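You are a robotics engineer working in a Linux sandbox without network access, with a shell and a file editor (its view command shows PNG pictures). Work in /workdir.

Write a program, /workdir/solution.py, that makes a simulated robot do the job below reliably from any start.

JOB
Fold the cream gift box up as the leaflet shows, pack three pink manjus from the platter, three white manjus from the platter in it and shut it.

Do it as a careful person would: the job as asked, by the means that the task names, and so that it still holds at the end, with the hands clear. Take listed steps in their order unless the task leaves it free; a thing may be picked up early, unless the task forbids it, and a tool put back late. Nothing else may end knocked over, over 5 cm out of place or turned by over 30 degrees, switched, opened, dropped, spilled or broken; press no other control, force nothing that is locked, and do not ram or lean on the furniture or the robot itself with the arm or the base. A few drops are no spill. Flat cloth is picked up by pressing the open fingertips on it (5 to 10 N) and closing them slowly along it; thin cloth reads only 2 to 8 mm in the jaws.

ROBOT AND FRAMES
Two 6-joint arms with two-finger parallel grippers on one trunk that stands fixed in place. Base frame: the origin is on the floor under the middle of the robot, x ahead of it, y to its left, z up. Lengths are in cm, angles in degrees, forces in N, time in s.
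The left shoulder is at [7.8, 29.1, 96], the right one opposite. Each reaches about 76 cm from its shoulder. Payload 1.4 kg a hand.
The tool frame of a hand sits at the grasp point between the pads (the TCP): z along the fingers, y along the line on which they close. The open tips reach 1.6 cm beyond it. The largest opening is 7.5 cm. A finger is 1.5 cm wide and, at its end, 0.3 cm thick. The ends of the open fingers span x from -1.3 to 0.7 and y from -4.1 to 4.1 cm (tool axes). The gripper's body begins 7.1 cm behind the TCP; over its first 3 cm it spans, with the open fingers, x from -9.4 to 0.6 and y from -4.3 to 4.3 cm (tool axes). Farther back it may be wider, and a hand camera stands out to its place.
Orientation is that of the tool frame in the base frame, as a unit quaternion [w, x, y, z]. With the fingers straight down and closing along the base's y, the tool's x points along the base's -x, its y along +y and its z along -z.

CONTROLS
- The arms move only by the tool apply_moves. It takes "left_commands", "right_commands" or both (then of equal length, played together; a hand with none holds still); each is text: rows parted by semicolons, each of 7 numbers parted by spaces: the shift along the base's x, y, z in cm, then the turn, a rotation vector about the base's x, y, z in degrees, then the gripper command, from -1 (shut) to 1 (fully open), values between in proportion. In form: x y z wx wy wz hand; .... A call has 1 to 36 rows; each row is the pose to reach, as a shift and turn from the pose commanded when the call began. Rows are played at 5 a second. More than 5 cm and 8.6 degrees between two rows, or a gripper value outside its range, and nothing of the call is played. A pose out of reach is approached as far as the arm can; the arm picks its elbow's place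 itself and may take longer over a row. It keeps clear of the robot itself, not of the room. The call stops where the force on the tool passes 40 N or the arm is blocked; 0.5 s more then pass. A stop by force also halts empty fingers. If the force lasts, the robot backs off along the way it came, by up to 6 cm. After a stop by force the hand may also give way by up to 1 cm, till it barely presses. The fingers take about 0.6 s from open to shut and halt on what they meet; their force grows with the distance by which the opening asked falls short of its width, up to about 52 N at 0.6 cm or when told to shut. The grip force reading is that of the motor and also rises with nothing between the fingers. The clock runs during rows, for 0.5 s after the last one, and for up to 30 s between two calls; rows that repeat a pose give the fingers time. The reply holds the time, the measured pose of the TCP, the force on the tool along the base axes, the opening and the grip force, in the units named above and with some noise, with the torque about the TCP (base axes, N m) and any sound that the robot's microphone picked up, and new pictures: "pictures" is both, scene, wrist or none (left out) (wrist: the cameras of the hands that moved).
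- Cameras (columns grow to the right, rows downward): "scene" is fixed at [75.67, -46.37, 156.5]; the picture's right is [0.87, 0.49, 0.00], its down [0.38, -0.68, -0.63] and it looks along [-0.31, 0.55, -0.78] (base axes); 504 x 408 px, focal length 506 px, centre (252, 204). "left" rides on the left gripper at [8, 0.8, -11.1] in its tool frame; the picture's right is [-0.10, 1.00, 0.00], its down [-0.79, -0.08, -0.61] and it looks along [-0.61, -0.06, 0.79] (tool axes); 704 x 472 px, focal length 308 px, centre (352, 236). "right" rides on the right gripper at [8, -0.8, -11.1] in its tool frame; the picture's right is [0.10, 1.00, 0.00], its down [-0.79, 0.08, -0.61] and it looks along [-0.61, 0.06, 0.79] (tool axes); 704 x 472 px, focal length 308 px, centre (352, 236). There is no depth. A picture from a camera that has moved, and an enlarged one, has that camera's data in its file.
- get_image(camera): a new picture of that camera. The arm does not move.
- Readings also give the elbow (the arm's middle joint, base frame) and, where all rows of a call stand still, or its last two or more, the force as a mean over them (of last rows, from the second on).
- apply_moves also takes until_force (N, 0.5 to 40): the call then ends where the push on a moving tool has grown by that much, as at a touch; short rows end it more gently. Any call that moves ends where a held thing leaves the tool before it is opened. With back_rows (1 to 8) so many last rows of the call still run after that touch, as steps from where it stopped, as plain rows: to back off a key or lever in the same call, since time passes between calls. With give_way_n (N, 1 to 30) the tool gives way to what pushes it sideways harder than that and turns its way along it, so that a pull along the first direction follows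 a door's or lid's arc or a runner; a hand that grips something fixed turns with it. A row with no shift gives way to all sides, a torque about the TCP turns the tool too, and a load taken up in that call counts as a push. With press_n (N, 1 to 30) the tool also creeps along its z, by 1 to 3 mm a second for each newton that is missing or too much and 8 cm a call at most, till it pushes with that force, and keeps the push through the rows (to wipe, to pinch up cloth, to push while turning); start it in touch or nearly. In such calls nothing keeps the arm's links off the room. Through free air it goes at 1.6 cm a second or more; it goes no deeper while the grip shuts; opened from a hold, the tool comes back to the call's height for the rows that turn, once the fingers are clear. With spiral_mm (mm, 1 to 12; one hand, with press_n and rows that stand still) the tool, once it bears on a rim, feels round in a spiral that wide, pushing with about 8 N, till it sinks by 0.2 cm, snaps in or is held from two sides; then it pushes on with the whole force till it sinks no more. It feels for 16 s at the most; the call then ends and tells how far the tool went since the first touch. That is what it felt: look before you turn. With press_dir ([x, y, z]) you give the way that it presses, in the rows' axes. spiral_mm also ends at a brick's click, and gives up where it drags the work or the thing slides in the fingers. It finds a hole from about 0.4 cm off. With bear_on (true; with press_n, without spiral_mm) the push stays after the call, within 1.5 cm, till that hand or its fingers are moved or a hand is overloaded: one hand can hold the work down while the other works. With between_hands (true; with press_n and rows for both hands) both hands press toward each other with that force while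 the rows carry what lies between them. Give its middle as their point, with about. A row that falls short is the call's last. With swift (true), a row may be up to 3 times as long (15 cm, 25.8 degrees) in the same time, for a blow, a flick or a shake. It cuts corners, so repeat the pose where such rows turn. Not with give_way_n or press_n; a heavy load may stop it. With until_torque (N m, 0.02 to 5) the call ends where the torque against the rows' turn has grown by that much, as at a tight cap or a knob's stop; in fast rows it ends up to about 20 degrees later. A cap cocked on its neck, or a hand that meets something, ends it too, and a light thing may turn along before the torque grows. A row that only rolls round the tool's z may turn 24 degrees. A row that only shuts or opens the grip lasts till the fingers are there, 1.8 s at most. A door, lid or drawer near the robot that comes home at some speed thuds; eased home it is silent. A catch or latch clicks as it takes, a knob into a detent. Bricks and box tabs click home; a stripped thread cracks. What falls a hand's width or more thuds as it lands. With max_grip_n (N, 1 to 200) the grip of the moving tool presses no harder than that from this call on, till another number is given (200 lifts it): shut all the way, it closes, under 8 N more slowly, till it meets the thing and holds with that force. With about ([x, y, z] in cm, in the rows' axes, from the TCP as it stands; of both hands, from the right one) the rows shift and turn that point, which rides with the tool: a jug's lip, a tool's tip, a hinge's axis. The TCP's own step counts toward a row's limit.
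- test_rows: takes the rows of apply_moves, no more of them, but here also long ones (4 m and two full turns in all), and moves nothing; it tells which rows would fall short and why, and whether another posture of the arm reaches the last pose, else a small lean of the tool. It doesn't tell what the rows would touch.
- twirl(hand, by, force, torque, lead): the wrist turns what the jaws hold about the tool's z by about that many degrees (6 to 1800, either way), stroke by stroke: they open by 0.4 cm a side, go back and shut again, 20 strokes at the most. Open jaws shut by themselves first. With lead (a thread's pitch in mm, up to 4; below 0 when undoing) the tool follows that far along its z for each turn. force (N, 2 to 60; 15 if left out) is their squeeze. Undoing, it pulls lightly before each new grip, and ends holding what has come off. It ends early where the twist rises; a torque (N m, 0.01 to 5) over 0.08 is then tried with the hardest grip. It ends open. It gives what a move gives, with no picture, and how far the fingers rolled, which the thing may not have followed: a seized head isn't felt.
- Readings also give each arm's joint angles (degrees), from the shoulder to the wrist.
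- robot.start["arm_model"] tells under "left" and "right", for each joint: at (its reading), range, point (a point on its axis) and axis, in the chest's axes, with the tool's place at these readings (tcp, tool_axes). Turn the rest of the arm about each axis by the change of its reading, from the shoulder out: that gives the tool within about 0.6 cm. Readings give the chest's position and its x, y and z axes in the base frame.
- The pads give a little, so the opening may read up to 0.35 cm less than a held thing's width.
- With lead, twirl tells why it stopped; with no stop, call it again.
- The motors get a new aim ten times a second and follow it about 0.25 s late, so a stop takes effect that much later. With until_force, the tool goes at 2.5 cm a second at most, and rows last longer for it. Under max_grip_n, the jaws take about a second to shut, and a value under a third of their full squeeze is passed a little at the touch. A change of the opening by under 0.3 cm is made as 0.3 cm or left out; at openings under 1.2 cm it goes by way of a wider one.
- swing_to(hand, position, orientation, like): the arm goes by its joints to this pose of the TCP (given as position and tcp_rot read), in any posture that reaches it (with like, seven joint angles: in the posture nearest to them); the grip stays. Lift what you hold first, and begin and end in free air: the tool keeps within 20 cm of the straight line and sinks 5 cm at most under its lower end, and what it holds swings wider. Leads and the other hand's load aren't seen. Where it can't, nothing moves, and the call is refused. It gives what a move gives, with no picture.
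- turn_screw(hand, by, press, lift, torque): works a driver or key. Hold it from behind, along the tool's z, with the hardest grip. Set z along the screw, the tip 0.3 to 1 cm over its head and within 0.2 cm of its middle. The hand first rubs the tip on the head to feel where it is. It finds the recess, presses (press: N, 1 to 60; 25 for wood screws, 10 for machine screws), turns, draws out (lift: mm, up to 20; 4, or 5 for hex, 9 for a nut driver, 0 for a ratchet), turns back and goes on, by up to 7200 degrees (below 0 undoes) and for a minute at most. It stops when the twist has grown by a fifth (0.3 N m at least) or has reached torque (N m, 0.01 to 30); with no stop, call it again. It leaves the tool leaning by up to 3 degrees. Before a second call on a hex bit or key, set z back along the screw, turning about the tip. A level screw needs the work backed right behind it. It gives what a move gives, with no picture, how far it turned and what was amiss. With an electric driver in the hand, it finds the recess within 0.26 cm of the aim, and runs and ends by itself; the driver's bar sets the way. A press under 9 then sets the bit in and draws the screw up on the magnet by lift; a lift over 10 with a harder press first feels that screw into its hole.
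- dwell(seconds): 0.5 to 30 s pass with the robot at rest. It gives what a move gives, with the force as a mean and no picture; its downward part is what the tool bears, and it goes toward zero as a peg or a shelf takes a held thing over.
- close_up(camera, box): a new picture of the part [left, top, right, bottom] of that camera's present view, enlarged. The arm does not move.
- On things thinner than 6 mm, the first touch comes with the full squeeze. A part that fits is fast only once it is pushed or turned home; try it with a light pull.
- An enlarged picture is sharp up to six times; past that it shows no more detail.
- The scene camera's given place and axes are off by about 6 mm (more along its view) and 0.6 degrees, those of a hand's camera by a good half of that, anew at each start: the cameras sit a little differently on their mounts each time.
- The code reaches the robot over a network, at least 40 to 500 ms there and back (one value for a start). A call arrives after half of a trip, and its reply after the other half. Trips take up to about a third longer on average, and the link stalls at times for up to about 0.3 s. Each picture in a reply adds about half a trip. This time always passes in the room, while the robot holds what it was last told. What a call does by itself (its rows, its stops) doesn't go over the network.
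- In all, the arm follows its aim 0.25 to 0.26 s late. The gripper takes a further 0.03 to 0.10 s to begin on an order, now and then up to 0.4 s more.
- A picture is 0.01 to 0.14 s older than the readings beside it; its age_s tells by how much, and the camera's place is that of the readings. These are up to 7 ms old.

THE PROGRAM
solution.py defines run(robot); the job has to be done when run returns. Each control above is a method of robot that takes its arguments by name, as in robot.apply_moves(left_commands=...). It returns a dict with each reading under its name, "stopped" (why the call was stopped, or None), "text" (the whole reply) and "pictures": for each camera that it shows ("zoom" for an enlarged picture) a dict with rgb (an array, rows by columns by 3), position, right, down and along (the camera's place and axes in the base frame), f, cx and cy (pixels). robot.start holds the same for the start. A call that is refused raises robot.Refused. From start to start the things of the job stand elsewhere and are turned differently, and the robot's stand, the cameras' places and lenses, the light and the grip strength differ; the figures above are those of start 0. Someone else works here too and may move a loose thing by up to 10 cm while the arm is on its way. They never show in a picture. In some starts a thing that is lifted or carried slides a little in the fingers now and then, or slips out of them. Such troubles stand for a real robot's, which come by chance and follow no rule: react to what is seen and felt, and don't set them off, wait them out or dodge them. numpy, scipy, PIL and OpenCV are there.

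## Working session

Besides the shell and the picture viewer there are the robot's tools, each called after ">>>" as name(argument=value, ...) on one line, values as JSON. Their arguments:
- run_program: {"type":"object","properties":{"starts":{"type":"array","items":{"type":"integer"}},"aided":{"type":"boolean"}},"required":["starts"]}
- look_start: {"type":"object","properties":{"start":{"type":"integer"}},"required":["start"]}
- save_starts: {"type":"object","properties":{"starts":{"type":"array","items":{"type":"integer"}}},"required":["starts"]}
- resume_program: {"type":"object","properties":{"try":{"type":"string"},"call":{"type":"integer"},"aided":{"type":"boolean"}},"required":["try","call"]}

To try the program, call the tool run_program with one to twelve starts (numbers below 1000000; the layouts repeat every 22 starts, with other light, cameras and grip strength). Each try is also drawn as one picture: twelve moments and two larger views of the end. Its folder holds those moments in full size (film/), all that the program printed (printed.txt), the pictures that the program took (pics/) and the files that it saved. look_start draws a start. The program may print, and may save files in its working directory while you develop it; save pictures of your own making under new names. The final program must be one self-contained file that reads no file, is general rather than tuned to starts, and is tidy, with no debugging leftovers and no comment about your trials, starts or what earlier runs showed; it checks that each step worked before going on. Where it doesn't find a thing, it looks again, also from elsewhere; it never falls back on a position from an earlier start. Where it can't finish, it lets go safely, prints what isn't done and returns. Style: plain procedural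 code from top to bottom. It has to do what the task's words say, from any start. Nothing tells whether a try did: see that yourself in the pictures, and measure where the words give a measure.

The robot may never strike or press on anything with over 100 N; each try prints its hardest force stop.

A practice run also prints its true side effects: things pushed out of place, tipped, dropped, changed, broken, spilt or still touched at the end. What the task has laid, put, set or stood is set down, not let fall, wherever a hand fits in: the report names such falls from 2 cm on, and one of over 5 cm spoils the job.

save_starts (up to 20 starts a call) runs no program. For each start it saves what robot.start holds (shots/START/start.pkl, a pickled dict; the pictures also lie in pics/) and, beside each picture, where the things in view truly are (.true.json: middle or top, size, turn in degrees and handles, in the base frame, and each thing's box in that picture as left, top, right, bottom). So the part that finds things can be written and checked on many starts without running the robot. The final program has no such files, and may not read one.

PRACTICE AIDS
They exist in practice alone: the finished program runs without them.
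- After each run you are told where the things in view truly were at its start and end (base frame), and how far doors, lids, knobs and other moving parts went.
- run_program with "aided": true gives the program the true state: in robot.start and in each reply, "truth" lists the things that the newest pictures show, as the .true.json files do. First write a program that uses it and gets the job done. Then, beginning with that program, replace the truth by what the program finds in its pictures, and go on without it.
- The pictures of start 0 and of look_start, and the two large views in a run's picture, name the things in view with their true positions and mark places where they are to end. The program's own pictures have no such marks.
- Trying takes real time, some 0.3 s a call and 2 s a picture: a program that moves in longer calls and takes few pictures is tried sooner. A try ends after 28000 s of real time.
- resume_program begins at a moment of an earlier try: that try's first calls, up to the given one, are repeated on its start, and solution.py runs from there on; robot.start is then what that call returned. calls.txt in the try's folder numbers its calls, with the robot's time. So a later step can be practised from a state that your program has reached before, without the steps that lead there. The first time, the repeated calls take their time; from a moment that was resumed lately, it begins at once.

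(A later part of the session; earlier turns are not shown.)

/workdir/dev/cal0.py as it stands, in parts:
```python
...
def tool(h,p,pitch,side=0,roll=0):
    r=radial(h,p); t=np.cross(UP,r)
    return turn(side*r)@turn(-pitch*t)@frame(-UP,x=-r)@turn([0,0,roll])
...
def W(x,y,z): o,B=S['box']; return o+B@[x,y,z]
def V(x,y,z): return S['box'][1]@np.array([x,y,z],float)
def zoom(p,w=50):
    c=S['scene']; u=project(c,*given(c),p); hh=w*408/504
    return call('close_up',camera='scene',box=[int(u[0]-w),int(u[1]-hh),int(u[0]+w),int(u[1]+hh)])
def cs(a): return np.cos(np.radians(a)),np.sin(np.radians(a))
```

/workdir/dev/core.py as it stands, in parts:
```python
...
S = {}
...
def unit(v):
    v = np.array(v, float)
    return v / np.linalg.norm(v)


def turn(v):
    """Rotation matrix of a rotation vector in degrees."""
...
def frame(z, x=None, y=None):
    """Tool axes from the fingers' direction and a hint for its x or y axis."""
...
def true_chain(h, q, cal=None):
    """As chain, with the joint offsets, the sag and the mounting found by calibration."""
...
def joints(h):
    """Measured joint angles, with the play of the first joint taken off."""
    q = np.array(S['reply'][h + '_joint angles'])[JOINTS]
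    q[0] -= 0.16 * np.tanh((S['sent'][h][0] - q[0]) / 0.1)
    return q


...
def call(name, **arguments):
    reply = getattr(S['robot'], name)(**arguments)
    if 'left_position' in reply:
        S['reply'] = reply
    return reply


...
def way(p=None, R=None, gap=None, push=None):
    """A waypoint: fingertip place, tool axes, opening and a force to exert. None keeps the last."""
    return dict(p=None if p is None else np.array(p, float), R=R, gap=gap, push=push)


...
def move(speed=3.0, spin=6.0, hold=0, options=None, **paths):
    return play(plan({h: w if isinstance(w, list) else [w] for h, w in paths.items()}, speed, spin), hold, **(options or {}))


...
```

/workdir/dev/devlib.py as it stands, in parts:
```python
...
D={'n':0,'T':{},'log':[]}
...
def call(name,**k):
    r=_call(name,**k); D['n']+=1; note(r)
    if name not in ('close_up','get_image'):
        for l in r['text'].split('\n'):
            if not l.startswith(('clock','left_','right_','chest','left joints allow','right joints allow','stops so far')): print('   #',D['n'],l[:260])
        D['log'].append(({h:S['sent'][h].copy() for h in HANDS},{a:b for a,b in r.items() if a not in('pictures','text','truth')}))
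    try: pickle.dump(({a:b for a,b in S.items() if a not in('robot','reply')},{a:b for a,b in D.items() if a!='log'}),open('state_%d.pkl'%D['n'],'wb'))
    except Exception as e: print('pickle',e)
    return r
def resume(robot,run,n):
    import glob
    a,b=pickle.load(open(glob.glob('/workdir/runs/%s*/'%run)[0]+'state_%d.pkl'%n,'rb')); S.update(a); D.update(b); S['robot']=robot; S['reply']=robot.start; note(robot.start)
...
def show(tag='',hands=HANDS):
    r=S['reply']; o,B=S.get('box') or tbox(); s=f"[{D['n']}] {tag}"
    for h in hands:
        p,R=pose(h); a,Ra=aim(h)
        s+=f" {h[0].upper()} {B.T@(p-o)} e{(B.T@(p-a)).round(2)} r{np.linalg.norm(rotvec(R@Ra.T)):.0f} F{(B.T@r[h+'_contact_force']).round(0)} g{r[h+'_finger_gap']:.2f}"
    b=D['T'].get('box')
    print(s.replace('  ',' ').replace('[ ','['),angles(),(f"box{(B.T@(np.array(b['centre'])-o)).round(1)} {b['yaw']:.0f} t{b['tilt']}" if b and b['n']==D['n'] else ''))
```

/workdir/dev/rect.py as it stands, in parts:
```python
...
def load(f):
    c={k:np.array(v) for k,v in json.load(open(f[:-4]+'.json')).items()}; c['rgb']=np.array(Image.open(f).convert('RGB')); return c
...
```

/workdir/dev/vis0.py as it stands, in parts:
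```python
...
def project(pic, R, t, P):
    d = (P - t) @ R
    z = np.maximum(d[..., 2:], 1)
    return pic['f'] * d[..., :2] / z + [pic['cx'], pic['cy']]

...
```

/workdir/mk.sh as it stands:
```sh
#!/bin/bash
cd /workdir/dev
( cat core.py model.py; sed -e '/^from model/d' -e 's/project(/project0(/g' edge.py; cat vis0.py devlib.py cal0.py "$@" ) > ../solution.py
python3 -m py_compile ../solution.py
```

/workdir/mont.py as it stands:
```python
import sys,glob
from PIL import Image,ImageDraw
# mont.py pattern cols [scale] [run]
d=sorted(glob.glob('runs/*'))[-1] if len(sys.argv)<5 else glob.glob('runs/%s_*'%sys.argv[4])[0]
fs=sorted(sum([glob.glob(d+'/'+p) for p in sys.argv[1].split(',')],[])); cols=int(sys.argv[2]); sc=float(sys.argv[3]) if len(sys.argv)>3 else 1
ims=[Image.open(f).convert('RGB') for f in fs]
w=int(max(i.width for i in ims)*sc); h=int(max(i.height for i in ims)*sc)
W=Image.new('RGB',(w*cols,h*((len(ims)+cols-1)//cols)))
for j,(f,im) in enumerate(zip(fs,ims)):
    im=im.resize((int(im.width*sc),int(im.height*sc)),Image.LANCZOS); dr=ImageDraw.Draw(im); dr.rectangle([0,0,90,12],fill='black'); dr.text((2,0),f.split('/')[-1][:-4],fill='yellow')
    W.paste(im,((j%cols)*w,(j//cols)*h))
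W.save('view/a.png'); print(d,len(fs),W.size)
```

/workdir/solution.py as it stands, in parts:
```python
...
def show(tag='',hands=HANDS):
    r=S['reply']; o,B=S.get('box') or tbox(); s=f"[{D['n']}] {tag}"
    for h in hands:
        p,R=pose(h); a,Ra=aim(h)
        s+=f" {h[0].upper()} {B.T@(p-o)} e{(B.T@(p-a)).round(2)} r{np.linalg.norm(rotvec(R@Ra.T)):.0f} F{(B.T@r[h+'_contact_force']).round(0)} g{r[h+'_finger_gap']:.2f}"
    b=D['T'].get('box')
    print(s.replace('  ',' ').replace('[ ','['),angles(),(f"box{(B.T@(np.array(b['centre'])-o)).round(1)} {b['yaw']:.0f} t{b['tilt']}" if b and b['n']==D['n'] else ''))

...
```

>>> resume_program(try="runs/010_start0", call=24, aided=true)

```text
start 0: the program crashed; ended at 46 s after 0 calls; force stops 0; side effects: none; picture: runs/011_start0/film.png
truly, at the start (base frame, cm): cream gift box middle [40.8, 15.8, 72.1], turned -46.0 degrees; pink manju middle [63.1, 0.9, 74.2], turned -45.0 degrees; cream gift box inside top [40.9, 16.0, 72.3], turned -46.0 degrees; pink manju middle [57.6, -4.6, 74.2], turned -45.0 degrees; pink manju middle [52.1, -10.1, 74.2], turned -45.0 degrees; white manju middle [57.8, -15.8, 74.2], turned -45.0 degrees; white manju middle [63.3, -10.2, 74.2], turned -45.0 degrees; white manju middle [68.8, -4.7, 74.2], turned -45.0 degrees; cream gift box left front ear middle [24.6, 17.9, 72.1], turned to -0.0 degrees (shut 90.0, open 0.0); cream gift box front wall middle [33.4, 8.8, 72.1], turned to -0.0 degrees (shut 90.0, open 0.0); cream gift box wall top middle [31.3, 6.8, 72.1], turned to -0.0 degrees (shut 90.0, open 0.0); cream gift box left side middle [32.0, 25.0, 72.1], turned to 0.0 degrees (shut 90.0, open 0.0); cream gift box inner wall middle [29.3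, 4.8, 72.1], turned to -0.0 degrees (shut 90.0, open 0.0); cream gift box right front ear middle [42.2, -0.4, 72.1], turned to -0.0 degrees (shut 90.0, open 0.0); cream gift box left back ear middle [39.3, 32.1, 72.1], turned to 0.0 degrees (shut 90.0, open 0.0); cream gift box back wall middle [48.2, 22.9, 72.1], turned to -0.0 degrees (shut 90.0, open 0.0)
truly, at the end (base frame, cm): cream gift box middle [40.8, 15.8, 72.1], turned -46.0 degrees; pink manju middle [63.1, 0.9, 74.2], turned -45.0 degrees; cream gift box inside top [40.9, 16.0, 72.3], turned -46.0 degrees; pink manju middle [57.6, -4.6, 74.2], turned -45.0 degrees; pink manju middle [52.1, -10.1, 74.2], turned -45.0 degrees; white manju middle [57.8, -15.8, 74.2], turned -45.0 degrees; white manju middle [63.3, -10.2, 74.2], turned -45.0 degrees; white manju middle [68.8, -4.7, 74.2], turned -45.0 degrees; cream gift box left back ear middle [39.3, 32.1, 72.1], turned to 0.0 degrees (shut 90.0, open 0.0); cream gift box left lid wing middle [47.3, 38.3, 72.1], turned to 0.0 degrees (shut 90.0, open 0.0); cream gift box left side middle [32.0, 25.0, 72.1], turned to 0.0 degrees (shut 90.0, open 0.0); cream gift box left front ear middle [24.6, 17.9, 72.1], turned to -0.0 degrees (shut 90.0, open 0.0); cream gift box back wall middle [48.2, 22.9, 72.1], turned to -0.0 degrees (shut 90.0, open 0.0); cream gift box lid middle [55.2, 29.6, 72.1], turned to 0.0 degrees (shut 90.0, open 0.0); cream gift box lid flap middle [61.8, 36.0, 72.1], turned to 0.0 degrees (shut 90.0, open 0.0); cream gift box right front ear middle [42.2, -0.4, 72.1], turned to -0.0 degrees (shut 90.0, open 0.0)
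truly, parts that move: cream gift box left front ear turns from 90 (shut) to 0 (open) degrees: -0 at the start, -0 to -0 on the way, -0 at the end; cream gift box front wall turns from 90 (shut) to 0 (open) degrees: -0 at the start, -0 to -0 on the way, -0 at the end; cream gift box wall top turns from 90 (shut) to 0 (open) degrees: -0 at the start, -0 to -0 on the way, -0 at the end; cream gift box left side turns from 90 (shut) to 0 (open) degrees: 0 at the start, 0 to 0 on the way, 0 at the end; cream gift box inner wall turns from 90 (shut) to 0 (open) degrees: -0 at the start, -0 to -0 on the way, -0 at the end; cream gift box right front ear turns from 90 (shut) to 0 (open) degrees: -0 at the start, -0 to -0 on the way, -0 at the end; cream gift box left back ear turns from 90 (shut) to 0 (open) degrees: 0 at the start, 0 to 0 on the way, 0 at the end; cream gift box back wall turns from 90 (shut) to 0 (open) degrees: -0 at the start, -0 to -0 on the way, -0 at the end
Traceback (most recent call last):
  File "solution.py", line 404, in run
    move(right=way(W(2,-3,6),Rr,0),left=way(W(-17,0,8),Rl,0)); show()
    ~~~~^^^^^^^^^^^^^^^^^^^^^^^^^^^^^^^^^^^^^^^^^^^^^^^^^^^^^
  File "solution.py", line 210, in move
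    return play(plan({h: w if isinstance(w, list) else [w] for h, w in paths.items()}, speed, spin), hold, **(options or {}))
                ~~~~^^^^^^^^^^^^^^^^^^^^^^^^^^^^^^^^^^^^^^^^^^^^^^^^^^^^^^^^^^^^^^^^^^^^^^^^^^^^^^^
  File "solution.py", line 176, in plan
    raise Trouble('the %s hand cannot reach %s' % (h, np.round(p1, 1)))
<run_path>.Trouble: the left hand cannot reach [29. 28. 80.]
```

```bash
cd /workdir/dev; cat > e3.py <<'E'
def run(robot):
    resume(robot,'010',24)
    Rl=tool('left',W(0,0,0),20); Rr=turn(V(0,25,0))@frame(V(0,0.2,-1),x=V(0,-1,0))
    move(left=way(W(0,0,6),Rl,0),right=way(W(17,-3,8),Rr,0)); show()
    move(left=way(W(0,0,0.6)),right=way(W(16.3,-3,1)),speed=1.5); show()
    move(left=way(push=[0,0,-10]),right=way(W(16.3,-3,0.2),push=[0,0,-1]),speed=0.5); show()
    move(right=way(W(15.4,-3,0.2)),speed=0.5); show()
    move(right=way(push=V(-4,0,0))); show()
    for a in (5,10,20,30,45):
        c,s=cs(a)
        move(right=way(W(10.15+5.25*c,-3,0.2+5.25*s),push=V(-4*c,0,-4*s)),speed=0.3); show(a,['right'])
    zoom(W(15,0,0),35)
    move(right=way(W(18,-3,5),push=[0,0,0])); show('off',['right'])
    call('dwell',seconds=5); show('5s',['right'])
    call('dwell',seconds=20); show('25s',['right'])
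    pickle.dump(D['log'],open('log.pkl','wb'))
E
../mk.sh e3.py
```

```text
(no output)
```

>>> resume_program(try="runs/010_start0", call=24, aided=true)

```text
start 0: the program crashed; ended at 46 s after 0 calls; force stops 0; side effects: none; picture: runs/012_start0/film.png
truly, at the start (base frame, cm): cream gift box middle [40.8, 15.8, 72.1], turned -46.0 degrees; pink manju middle [63.1, 0.9, 74.2], turned -45.0 degrees; cream gift box inside top [40.9, 16.0, 72.3], turned -46.0 degrees; pink manju middle [57.6, -4.6, 74.2], turned -45.0 degrees; pink manju middle [52.1, -10.1, 74.2], turned -45.0 degrees; white manju middle [57.8, -15.8, 74.2], turned -45.0 degrees; white manju middle [63.3, -10.2, 74.2], turned -45.0 degrees; white manju middle [68.8, -4.7, 74.2], turned -45.0 degrees; cream gift box left front ear middle [24.6, 17.9, 72.1], turned to -0.0 degrees (shut 90.0, open 0.0); cream gift box front wall middle [33.4, 8.8, 72.1], turned to -0.0 degrees (shut 90.0, open 0.0); cream gift box wall top middle [31.3, 6.8, 72.1], turned to -0.0 degrees (shut 90.0, open 0.0); cream gift box left side middle [32.0, 25.0, 72.1], turned to 0.0 degrees (shut 90.0, open 0.0); cream gift box inner wall middle [29.3, 4.8, 72.1], turned to -0.0 degrees (shut 90.0, open 0.0); cream gift box right front ear middle [42.2, -0.4, 72.1], turned to -0.0 degrees (shut 90.0, open 0.0); cream gift box left back ear middle [39.3, 32.1, 72.1], turned to 0.0 degrees (shut 90.0, open 0.0); cream gift box back wall middle [48.2, 22.9, 72.1], turned to -0.0 degrees (shut 90.0, open 0.0)
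truly, at the end (base frame, cm): cream gift box middle [40.8, 15.8, 72.1], turned -46.0 degrees; pink manju middle [63.1, 0.9, 74.2], turned -45.0 degrees; cream gift box inside top [40.9, 16.0, 72.3], turned -46.0 degrees; pink manju middle [57.6, -4.6, 74.2], turned -45.0 degrees; pink manju middle [52.1, -10.1, 74.2], turned -45.0 degrees; white manju middle [57.8, -15.8, 74.2], turned -45.0 degrees; white manju middle [63.3, -10.2, 74.2], turned -45.0 degrees; white manju middle [68.8, -4.7, 74.2], turned -45.0 degrees; cream gift box left back ear middle [39.3, 32.1, 72.1], turned to 0.0 degrees (shut 90.0, open 0.0); cream gift box left lid wing middle [47.3, 38.3, 72.1], turned to 0.0 degrees (shut 90.0, open 0.0); cream gift box left side middle [32.0, 25.0, 72.1], turned to 0.0 degrees (shut 90.0, open 0.0); cream gift box left front ear middle [24.6, 17.9, 72.1], turned to -0.0 degrees (shut 90.0, open 0.0); cream gift box back wall middle [48.2, 22.9, 72.1], turned to -0.0 degrees (shut 90.0, open 0.0); cream gift box lid middle [55.2, 29.6, 72.1], turned to 0.0 degrees (shut 90.0, open 0.0); cream gift box lid flap middle [61.8, 36.0, 72.1], turned to 0.0 degrees (shut 90.0, open 0.0); cream gift box right front ear middle [42.2, -0.4, 72.1], turned to -0.0 degrees (shut 90.0, open 0.0)
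truly, parts that move: cream gift box left front ear turns from 90 (shut) to 0 (open) degrees: -0 at the start, -0 to -0 on the way, -0 at the end; cream gift box front wall turns from 90 (shut) to 0 (open) degrees: -0 at the start, -0 to -0 on the way, -0 at the end; cream gift box wall top turns from 90 (shut) to 0 (open) degrees: -0 at the start, -0 to -0 on the way, -0 at the end; cream gift box left side turns from 90 (shut) to 0 (open) degrees: 0 at the start, 0 to 0 on the way, 0 at the end; cream gift box inner wall turns from 90 (shut) to 0 (open) degrees: -0 at the start, -0 to -0 on the way, -0 at the end; cream gift box right front ear turns from 90 (shut) to 0 (open) degrees: -0 at the start, -0 to -0 on the way, -0 at the end; cream gift box left back ear turns from 90 (shut) to 0 (open) degrees: 0 at the start, 0 to 0 on the way, 0 at the end; cream gift box back wall turns from 90 (shut) to 0 (open) degrees: -0 at the start, -0 to -0 on the way, -0 at the end
Traceback (most recent call last):
  File "solution.py", line 404, in run
    move(left=way(W(0,0,6),Rl,0),right=way(W(17,-3,8),Rr,0)); show()
    ~~~~^^^^^^^^^^^^^^^^^^^^^^^^^^^^^^^^^^^^^^^^^^^^^^^^^^^^
  File "solution.py", line 210, in move
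    return play(plan({h: w if isinstance(w, list) else [w] for h, w in paths.items()}, speed, spin), hold, **(options or {}))
                ~~~~^^^^^^^^^^^^^^^^^^^^^^^^^^^^^^^^^^^^^^^^^^^^^^^^^^^^^^^^^^^^^^^^^^^^^^^^^^^^^^^
  File "solution.py", line 176, in plan
    raise Trouble('the %s hand cannot reach %s' % (h, np.round(p1, 1)))
<run_path>.Trouble: the right hand cannot reach [50.5  1.5 80. ]
```

```bash
cd /workdir/dev; cat > body.py <<'E'

# ---------------------------------------------------------------- clearance
FINGER = np.array([(0.45, 1.45, 0.11), (-0.4, 1.45, 0.11), (0.3, 0, 0.25), (-1.7, 0, 0.25), (0.25, -1.3, 0.37),
                   (-1.3, -1.3, 0.37), (-2.8, -1.3, 0.37), (0, -3, 0.7), (-2, -3, 0.7), (-3.9, -3, 0.7),
                   (-0.5, -5.9, 1.2), (-2.5, -5.5, 1.2), (-4.5, -5.1, 1.2), (-6.5, -5.7, 1.1), (-8.5, -6.2, 1.0)])
HOUSING = np.array([(x, y, -8.2, 1.3) for x in (-0.5, -3, -5.7, -8.3) for y in (-3.2, -1.1, 1.1, 3.2)]
                   + [(-4.4, 0, z, 3.0) for z in (-11, -14, -17, -20)] + [(-7.8, 0, -10.3, 1.4)]
                   + [(x, 0, -12.3, 0.8) for x in (0, 2, 4, 6)] + [(8.7, 0, -12.2, 1.9)])


def spheres(h, q, gap):
    """The hand and the arm as balls: centres and radii, the fingers first."""
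    T, O, P, A = true_chain(h, q)
    x, z, r = FINGER.T
    local = np.r_[np.c_[x, gap / 2 + r, z], np.c_[x, -gap / 2 - r, z], HOUSING[:, :3]]
    outward = unit(np.cross(O[:, 2], np.cross(P[4] - P[5], O[:, 2])))
    links = [P[4] + 2 * outward, P[3]] + [P[3] + f * (P[2] - P[3]) for f in (0.25, 0.5, 0.75, 1)]
    return np.r_[T + local @ O.T, links], np.r_[r, r, HOUSING[:, 3], 3.8, 4.0, 4.5, 4.5, 5, 5]


def box_distance(points, centre, half):
    return np.linalg.norm(np.maximum(np.abs(points - centre) - half, 0), axis=-1)


def bar_clearance(centres, radii):
    return (box_distance(centres, [4, 0, 83.9], [12, 42, 2.4]) - radii).min()
E
cat > dry.py <<'E'
"""dry run: python3 dry.py [start]  (solution.py with a perfect kinematic robot)"""
import sys,os,pickle,json,numpy as np,types
os.makedirs('/tmp/dry',exist_ok=True); os.chdir('/tmp/dry')
G={}; exec(compile(open('/workdir/solution.py').read(),'solution.py','exec'),G); S=G['S']
k=int(sys.argv[1]) if len(sys.argv)>1 else 0
st=pickle.load(open(f'/workdir/shots/{k}/start.pkl','rb'))
st['truth']=sum([json.load(open(f'/workdir/shots/{k}/pics/000_{c}.true.json'))['things'] for c in ('scene',)],[])
class Fake:
    start=st; Refused=RuntimeError
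    def reply(s):
        r={a:b for a,b in st.items() if a not in('truth',)}; r['text']=''
        for h in G['HANDS']:
            q=S['aim'][h]; r[h+'_joint angles']=list(np.insert(q,2,0)); r[h+'_finger_gap']=S['grip'][h]
        return r
    def __getattr__(s,n): return lambda **k: s.reply()
_play=G['play']
def play(rows,*a,**k):
    worst={}
    n=len(next(iter(rows.values())))
    for i in range(n):
        sp={h:G['spheres'](h,*(rows[h][i][:2] if h in rows else (S['aim'][h],S['grip'][h]))) for h in G['HANDS']}
        d={'arms':(np.linalg.norm(sp['left'][0][:,None]-sp['right'][0],axis=2)-sp['left'][1][:,None]-sp['right'][1]).min()}
        for h in rows:
            c,r=sp[h]; d['bar '+h]=G['bar_clearance'](c,r); d['table '+h]=(c[:,2]-r-72)[np.r_[4:15,19:len(r)]].min()+1
            lo,hi=S['arm'][h]['range']; d['joint '+h]=np.minimum(rows[h][i][0]-lo,hi-rows[h][i][0]).min()/3
        for a_,b in d.items(): worst[a_]=min(worst.get(a_,99),b)
    bad={a_:round(float(b),1) for a_,b in worst.items() if b<1.5}
    if bad: print('  !! call',G['D']['n']+1,bad)
    return _play(rows,*a,**k)
G['play']=play
if '-v' not in sys.argv: G['show']=lambda *a,**k:None
G['DRY']=True
G['run'](Fake()); print('dry ok',G['D']['n'])
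E
sed -i 's/cat core.py model.py/cat core.py body.py model.py/' ../mk.sh
sed -i 's/frame(V(0,0.2,-1),x=V(0,-1,0))/frame(V(0,0.6,-1),x=V(0,-1,0))/; s/,-3,0.2/,-3,0.3/g; s/0.2+5.25/0.3+5.25/' e3.py; ../mk.sh e3.py; python3 dry.py
```

```text
   # 25 
   # 26 
   # 27 
   # 28 
   # 29 
   # 30 
   # 31 
   # 32 
   # 33 
   # 34 
   # 36 
   # 37 
   # 38 
dry ok 38
```

```bash
cd /workdir/dev; sed -i "s/if not l.startswith(('clock'/if l and not l.startswith(('clock'/" devlib.py; ../mk.sh e3.py
```

```text
(no output)
```

>>> resume_program(try="runs/010_start0", call=24, aided=true)

```text
start 0: the program ran to its end; ended at 92 s after 14 calls; force stops 0; side effects: bun box is still touched; picture: runs/013_start0/film.png
truly, at the start (base frame, cm): cream gift box middle [40.8, 15.8, 72.1], turned -46.0 degrees; pink manju middle [63.1, 0.9, 74.2], turned -45.0 degrees; cream gift box inside top [40.9, 16.0, 72.3], turned -46.0 degrees; pink manju middle [57.6, -4.6, 74.2], turned -45.0 degrees; pink manju middle [52.1, -10.1, 74.2], turned -45.0 degrees; white manju middle [57.8, -15.8, 74.2], turned -45.0 degrees; white manju middle [63.3, -10.2, 74.2], turned -45.0 degrees; white manju middle [68.8, -4.7, 74.2], turned -45.0 degrees; cream gift box left front ear middle [24.6, 17.9, 72.1], turned to -0.0 degrees (shut 90.0, open 0.0); cream gift box front wall middle [33.4, 8.8, 72.1], turned to -0.0 degrees (shut 90.0, open 0.0); cream gift box wall top middle [31.3, 6.8, 72.1], turned to -0.0 degrees (shut 90.0, open 0.0); cream gift box left side middle [32.0, 25.0, 72.1], turned to 0.0 degrees (shut 90.0, open 0.0); cream gift box inner wall middle [29.3, 4.8, 72.1], turned to -0.0 degrees (shut 90.0, open 0.0); cream gift box right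 front ear middle [42.2, -0.4, 72.1], turned to -0.0 degrees (shut 90.0, open 0.0); cream gift box left back ear middle [39.3, 32.1, 72.1], turned to 0.0 degrees (shut 90.0, open 0.0); cream gift box back wall middle [48.2, 22.9, 72.1], turned to -0.0 degrees (shut 90.0, open 0.0)
truly, at the end (base frame, cm): cream gift box middle [40.7, 15.9, 72.1], turned -46.0 degrees; pink manju middle [63.1, 0.9, 74.2], turned -45.0 degrees; cream gift box inside top [40.9, 16.0, 72.3], turned -46.0 degrees; pink manju middle [57.6, -4.6, 74.2], turned -45.0 degrees; pink manju middle [52.1, -10.1, 74.2], turned -45.0 degrees; white manju middle [57.8, -15.8, 74.2], turned -45.0 degrees; white manju middle [63.3, -10.2, 74.2], turned -45.0 degrees; white manju middle [68.8, -4.7, 74.2], turned -45.0 degrees; cream gift box right side middle [49.5, 6.7, 72.2], turned to 1.2 degrees (shut 90.0, open 0.0); cream gift box front wall middle [33.4, 8.8, 72.2], turned to 0.0 degrees (shut 90.0, open 0.0); cream gift box right front ear middle [42.1, -0.4, 72.2], turned to 0.0 degrees (shut 90.0, open 0.0); cream gift box back wall middle [48.1, 22.9, 72.1], turned to 0.0 degrees (shut 90.0, open 0.0); cream gift box left side middle [32.0, 25.1, 72.2], turned to 0.0 degrees (shut 90.0, open 0.0); platter middle [60.5, -7.4, 72.4], turned -45.0 degrees; cream gift box inner wall middle [29.2, 4.8, 72.2], turned to -0.0 degrees (shut 90.0, open 0.0); cream gift box left front ear middle [24.6, 18.0, 72.2], turned to 0.0 degrees (shut 90.0, open 0.0)
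truly, parts that move: cream gift box left front ear turns from 90 (shut) to 0 (open) degrees: -0 at the start, -0 to -0 on the way, 0 at the end; cream gift box front wall turns from 90 (shut) to 0 (open) degrees: -0 at the start, -0 to -0 on the way, 0 at the end; cream gift box wall top turns from 90 (shut) to 0 (open) degrees: -0 at the start, -0 to -0 on the way, -0 at the end; cream gift box left side turns from 90 (shut) to 0 (open) degrees: 0 at the start, 0 to 0 on the way, 0 at the end; cream gift box inner wall turns from 90 (shut) to 0 (open) degrees: -0 at the start, -0 to -0 on the way, -0 at the end; cream gift box right front ear turns from 90 (shut) to 0 (open) degrees: -0 at the start, -0 to -0 on the way, 0 at the end; cream gift box left back ear turns from 90 (shut) to 0 (open) degrees: 0 at the start, 0 to 0 on the way, 0 at the end; cream gift box back wall turns from 90 (shut) to 0 (open) degrees: -0 at the start, -0 to -0 on the way, 0 at the end
[25] L [-0.1 -0.03 5.89] e[-0.1 -0.03 -0.11] r1 F[-2. -1. 1.] g0.00 R [17.01 -3.13 7.95] e[0.01 -0.13 -0.05] r0 F[-1. -2. 1.] g0.00 lfe=-0 fw=-0 wt=-0 ls=0 rfe=-0 bw=-0 rs=0 box[0.  0.  0.1] -46 t0
[26] L [-0.21 -0.34 0.46] e[-0.21 -0.34 -0.14] r1 F[1. 0. 2.] g0.00 R [16.33 -3.26 0.76] e[0.03 -0.26 -0.24] r1 F[0. -1. 1.] g0.00 fw=-0 wt=-0 ls=0 rfe=-0 bw=-0 rs=0 rbe=0 box[0.  0.  0.1] -46 t0
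[27] L [-0.24 -0.55 0.21] e[-0.24 -0.55 -0.39] r1 F[1. 1. 11.] g0.00 R [16.29 -3.35 0.34] e[-0.01 -0.35 0.04] r1 F[-0. -2. 5.] g0.00 fw=-0 wt=-0 ls=0 rfe=-0 bw=0 rs=0 rbe=0 box[0.  0.  0.1] -46 t0
[28] L [-0.24 -0.55 0.21] e[-0.24 -0.55 -0.39] r1 F[2. 0. 11.] g0.00 R [16.15 -3.33 0.41] e[0.75 -0.32 0.11] r1 F[3. 1. 2.] g0.00 fw=-0 wt=-0 ls=0 rfe=-0 bw=0 rs=0 rbe=0 box[0.  0.  0.1] -46 t0
[29] L [-0.24 -0.55 0.21] e[-0.24 -0.55 -0.39] r1 F[1. 2. 11.] g0.00 R [15.39 -3.22 0.5 ] e[-0.01 -0.22 0.2 ] r0 F[4. -2. -0.] g0.00 fw=0 wt=-0 ls=0 rfe=0 bw=0 rs=0 rbe=0 box[-0.1  0.1  0.1] -46 t0
[30] 5 R [15.37 -3.31 0.49] e[-0.01 -0.31 -0.27] r1 F[4. -2. -0.] g0.00 fw=0 wt=-0 ls=0 rfe=0 bw=0 rs=1 rbe=0 box[-0.1  0.1  0.1] -46 t0
[31] 10 R [15.37 -3.27 0.54] e[0.05 -0.26 -0.67] r1 F[4. 3. -2.] g0.00 fw=0 wt=-0 ls=0 rfe=0 bw=0 rs=1 rbe=0 box[-0.1  0.1  0.1] -46 t0
[32] 20 R [12.61 -4.62 0.84] e[-2.48 -1.62 -1.25] r5 F[-1. -0. -1.] g0.00 lfe=0 fw=0 wt=-0 ls=0 iw=-0 rfe=0 bw=0 rs=1 box[-0.1 -0.   0.1] -46 t0
[33] 30 R [12.42 -4.59 1.69] e[-2.28 -1.59 -1.23] r5 F[1. 2. -2.] g0.00 lfe=0 fw=0 wt=-0 ls=0 iw=-0 rfe=0 bw=0 rs=1 box[-0.1 -0.   0.1] -46 t0
[34] 45 R [12.03 -4.72 2.3 ] e[-1.83 -1.72 -1.71] r5 F[1. 1. -1.] g0.00 lfe=0 fw=0 wt=-0 ls=0 iw=-0 rfe=0 bw=0 rs=1 box[-0.1 -0.   0.1] -46 t0
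[36] off R [17.86 -3.3  4.66] e[-0.14 -0.3 -0.34] r0 F[-3. -4. 0.] g0.00 fw=0 wt=-0 ls=0 iw=-0 rfe=0 bw=0 rs=1 box[-0.1 -0.   0.1] -46 t0
[37] 5s R [17.99 -3.27 4.71] e[-0.01 -0.27 -0.29] r0 F[-2. -2. 0.] g0.00 fw=0 wt=-0 ls=0 iw=-0 rfe=0 bw=0 rs=1 box[-0.1 -0.   0.1] -46 t0
[38] 25s R [18.02 -3.19 4.72] e[0.02 -0.19 -0.28] r0 F[-1. -2. 1.] g0.00 fw=0 wt=-0 ls=0 iw=-0 rfe=0 bw=0 rs=1 box[-0.1 -0.   0.1] -46 t0
```

```bash
cd /workdir/dev; cat >> cal0.py <<'E'
def wzoom(h,w=70):
    pic=S['scene']; R,t=S['mount'][h]; u=project(dict(f=308.4,cx=352,cy=236),R,t,np.array([0.,0,1.6])); hh=w*472/704
    return call('close_up',camera=h,box=[int(u[0]-w),int(u[1]-hh),int(u[0]+w),int(u[1]+hh)])
E
cat > e3.py <<'E'
def run(robot):
    resume(robot,'010',24)
    Rl=tool('left',W(0,0,0),20); Rr=turn(V(0,25,0))@frame(V(0,0.6,-1),x=V(0,-1,0)); g=2.0
    sg=np.sign(-Rr[2,1]); off=Rr@[0.6,sg*(g/2+0.1),0]
    print(S['box'][1].T@off)
    move(left=way(W(0,0,6),Rl,0),right=way(W(16,-3,6)-off,Rr,g))
    move(left=way(W(0,0,0.6)),right=way(W(15.9,-3,0.7)-off),speed=1.5)
    move(left=way(push=[0,0,-10]),right=way(W(15.7,-3,0.05)-off,push=[0,0,-1.5]),speed=0.5); show(); wzoom('right')
    move(right=way(W(15.3,-3,0.05)-off,push=V(-5,0,-2)),speed=0.5); show('in',['right']); wzoom('right')
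    for a in (0,5,10,15,20,30,45):
        c,s=cs(a)
        move(right=way(W(10.15+5.15*c,-3,0.05+5.15*s)-off,push=V(-5*c,0,-5*s)),speed=0.3); show(a,['right'])
        if a in (5,15,30): wzoom('right')
    zoom(W(15,0,0),35)
    move(right=way(W(18,-3,2)-off,push=[0,0,0])); show('off',['right'])
    call('dwell',seconds=5); show('5s',['right'])
    call('dwell',seconds=20); show('25s',['right'])
    pickle.dump(D['log'],open('log.pkl','wb'))
E
../mk.sh e3.py; python3 dry.py
```

```text
[ 0.87 -0.51 -0.74]
dry ok 44
```

>>> resume_program(try="runs/010_start0", call=24, aided=true)

```text
start 0: the program ran to its end; ended at 95 s after 20 calls; force stops 0; side effects: bun box is still touched; picture: runs/014_start0/film.png
truly, at the start (base frame, cm): cream gift box middle [40.8, 15.8, 72.1], turned -46.0 degrees; pink manju middle [63.1, 0.9, 74.2], turned -45.0 degrees; cream gift box inside top [40.9, 16.0, 72.3], turned -46.0 degrees; pink manju middle [57.6, -4.6, 74.2], turned -45.0 degrees; pink manju middle [52.1, -10.1, 74.2], turned -45.0 degrees; white manju middle [57.8, -15.8, 74.2], turned -45.0 degrees; white manju middle [63.3, -10.2, 74.2], turned -45.0 degrees; white manju middle [68.8, -4.7, 74.2], turned -45.0 degrees; cream gift box left front ear middle [24.6, 17.9, 72.1], turned to -0.0 degrees (shut 90.0, open 0.0); cream gift box front wall middle [33.4, 8.8, 72.1], turned to -0.0 degrees (shut 90.0, open 0.0); cream gift box wall top middle [31.3, 6.8, 72.1], turned to -0.0 degrees (shut 90.0, open 0.0); cream gift box left side middle [32.0, 25.0, 72.1], turned to 0.0 degrees (shut 90.0, open 0.0); cream gift box inner wall middle [29.3, 4.8, 72.1], turned to -0.0 degrees (shut 90.0, open 0.0); cream gift box right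 front ear middle [42.2, -0.4, 72.1], turned to -0.0 degrees (shut 90.0, open 0.0); cream gift box left back ear middle [39.3, 32.1, 72.1], turned to 0.0 degrees (shut 90.0, open 0.0); cream gift box back wall middle [48.2, 22.9, 72.1], turned to -0.0 degrees (shut 90.0, open 0.0)
truly, at the end (base frame, cm): cream gift box middle [40.7, 15.9, 72.1], turned -46.0 degrees; pink manju middle [63.1, 0.9, 74.2], turned -45.0 degrees; cream gift box inside top [40.8, 16.0, 72.3], turned -46.0 degrees; pink manju middle [57.6, -4.6, 74.2], turned -45.0 degrees; pink manju middle [52.1, -10.1, 74.2], turned -45.0 degrees; white manju middle [57.8, -15.8, 74.2], turned -45.0 degrees; white manju middle [63.3, -10.2, 74.2], turned -45.0 degrees; white manju middle [68.8, -4.7, 74.2], turned -45.0 degrees; cream gift box right side middle [49.5, 6.7, 72.2], turned to 0.9 degrees (shut 90.0, open 0.0); cream gift box right front ear middle [42.1, -0.4, 72.2], turned to 0.0 degrees (shut 90.0, open 0.0); cream gift box front wall middle [33.3, 8.8, 72.2], turned to 0.0 degrees (shut 90.0, open 0.0); cream gift box back wall middle [48.1, 23.0, 72.1], turned to 0.0 degrees (shut 90.0, open 0.0); cream gift box left side middle [31.9, 25.1, 72.2], turned to 0.0 degrees (shut 90.0, open 0.0); platter middle [60.5, -7.4, 72.4], turned -45.0 degrees; cream gift box right back ear middle [56.8, 13.7, 72.2], turned to 0.0 degrees (shut 90.0, open 0.0); cream gift box left front ear middle [24.5, 18.0, 72.2], turned to 0.0 degrees (shut 90.0, open 0.0)
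truly, parts that move: cream gift box left front ear turns from 90 (shut) to 0 (open) degrees: -0 at the start, -0 to -0 on the way, 0 at the end; cream gift box front wall turns from 90 (shut) to 0 (open) degrees: -0 at the start, -0 to -0 on the way, 0 at the end; cream gift box wall top turns from 90 (shut) to 0 (open) degrees: -0 at the start, -0 to -0 on the way, -0 at the end; cream gift box left side turns from 90 (shut) to 0 (open) degrees: 0 at the start, 0 to 0 on the way, 0 at the end; cream gift box inner wall turns from 90 (shut) to 0 (open) degrees: -0 at the start, -0 to -0 on the way, -0 at the end; cream gift box right front ear turns from 90 (shut) to 0 (open) degrees: -0 at the start, -0 to -0 on the way, 0 at the end; cream gift box left back ear turns from 90 (shut) to 0 (open) degrees: 0 at the start, 0 to 0 on the way, 0 at the end; cream gift box back wall turns from 90 (shut) to 0 (open) degrees: -0 at the start, -0 to -0 on the way, 0 at the end
[ 0.87 -0.51 -0.74]
[27] L [-0.25 -0.51 0.25] e[-0.25 -0.51 -0.35] r1 F[1. 0. 11.] g0.00 R [14.85 -2.87 0.75] e[0.02 -0.38 -0.05] r1 F[-0. -4. 6.] g1.98 fw=0 wt=-0 ls=0 rfe=0 bw=0 rs=0 rbe=0 box[0.  0.  0.1] -46 t0
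[29] in R [14.26 -2.9  0.85] e[-0.17 -0.42 0.06] r1 F[4. -3. 5.] g2.02 lfe=0 fw=0 wt=-0 ls=0 rfe=0 bw=0 rs=0 rbe=0 box[-0.1 -0.   0.1] -46 t0
[31] 0 R [14.18 -2.84 0.9 ] e[-0.25 -0.35 0.1 ] r1 F[4. -4. 0.] g2.05 lfe=0 fw=0 wt=-0 ls=0 rfe=0 bw=0 rs=0 rbe=0 box[-0.1 -0.   0.1] -46 t0
[32] 5 R [14.21 -2.85 0.99] e[-0.2 -0.37 -0.26] r1 F[6. 2. -3.] g2.05 lfe=0 fw=0 wt=-0 ls=0 rfe=0 bw=0 rs=0 rbe=0 box[-0.1 -0.   0.1] -46 t0
[34] 10 R [14.23 -2.88 1.06] e[-0.13 -0.39 -0.63] r1 F[6. 2. -2.] g2.05 lfe=0 fw=0 wt=-0 ls=0 rfe=0 bw=0 rs=1 rbe=0 box[-0.1 -0.   0.1] -46 t0
[35] 15 R [14.21 -2.86 1.14] e[-0.05 -0.38 -0.99] r1 F[5. 2. -2.] g2.05 lfe=0 fw=0 wt=-0 ls=0 rfe=0 bw=0 rs=2 rbe=0 box[-0.1 -0.   0.1] -46 t0
[37] 20 R [11.11 -3.77 1.51] e[-3.01 -1.28 -1.05] r5 F[1. 2. -2.] g2.00 lfe=0 fw=0 wt=-0 ls=0 rfe=0 bw=0 rs=1 rbe=0 box[-0.1 -0.   0.1] -46 t0
[38] 30 R [10.83 -4.26 1.95] e[-2.91 -1.77 -1.42] r6 F[1. 4. -2.] g2.00 lfe=0 fw=0 wt=-0 ls=0 iw=-0 rfe=0 bw=0 rs=1 box[-0.1 -0.   0.1] -46 t0
[40] 45 R [10.72 -4.91 2.28] e[-2.2 -2.42 -2.16] r7 F[1. 1. -0.] g2.00 lfe=0 fw=0 wt=-0 ls=0 iw=-0 rfe=0 bw=0 rs=1 box[-0.1 -0.   0.1] -46 t0
[42] off R [17.13 -2.56 2.54] e[0.  -0.08 -0.2 ] r0 F[-2. -4. 1.] g2.00 fw=0 wt=-0 ls=0 rfe=0 bw=0 rs=1 rbe=0 box[-0.1 -0.   0.1] -46 t0
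[43] 5s R [17.36 -2.54 2.59] e[0.23 -0.05 -0.15] r0 F[-1. -2. 1.] g2.00 fw=0 wt=-0 ls=0 rfe=0 bw=0 rs=1 rbe=0 box[-0.1 -0.   0.1] -46 t0
[44] 25s R [17.39 -2.46 2.6 ] e[0.25 0.02 -0.14] r0 F[-1. -2. 0.] g2.00 fw=0 wt=-0 ls=0 rfe=0 bw=0 rs=1 rbe=0 box[-0.1 -0.   0.1] -46 t0
```

```bash
cd /workdir; python3 mont.py 'pics/*zoom.png' 3 0.65
```

```text
runs/014_start0 6 (1371, 612)
```

View /workdir/view/a.png

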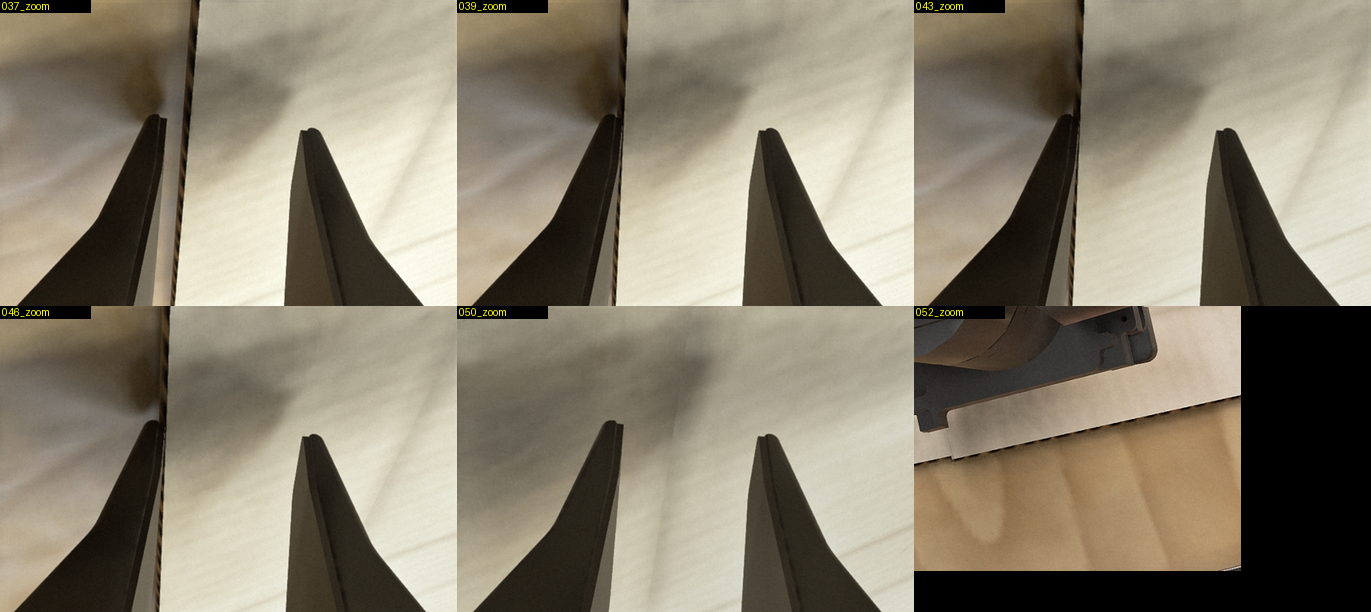

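```bash
cd /workdir; ls; ls dev runs; cat mk.sh
```

```text
__pycache__
dev
mk.sh
mont.py
pics
runs
shots
solution.py
start0
tab.py
view
dev:
an1.py
an2.py
an3.py
an4.py
an5.py
an6.py
body.py
cal0.py
core.py
devlib.py
dry.py
e1.py
e2.py
e3.py
edge.py
kin.py
lib0.py
model.py
rect.py
vis0.py

runs:
003_start2
004_start2
005_start0
006_start0
007_start2
008_start2
009_start2
009_start9
010_start0
011_start0
012_start0
013_start0
014_start0
#!/bin/bash
cd /workdir/dev
( cat core.py body.py model.py; sed -e '/^from model/d' -e 's/project(/project0(/g' edge.py; cat vis0.py devlib.py cal0.py "$@" ) > ../solution.py
python3 -m py_compile ../solution.py
```

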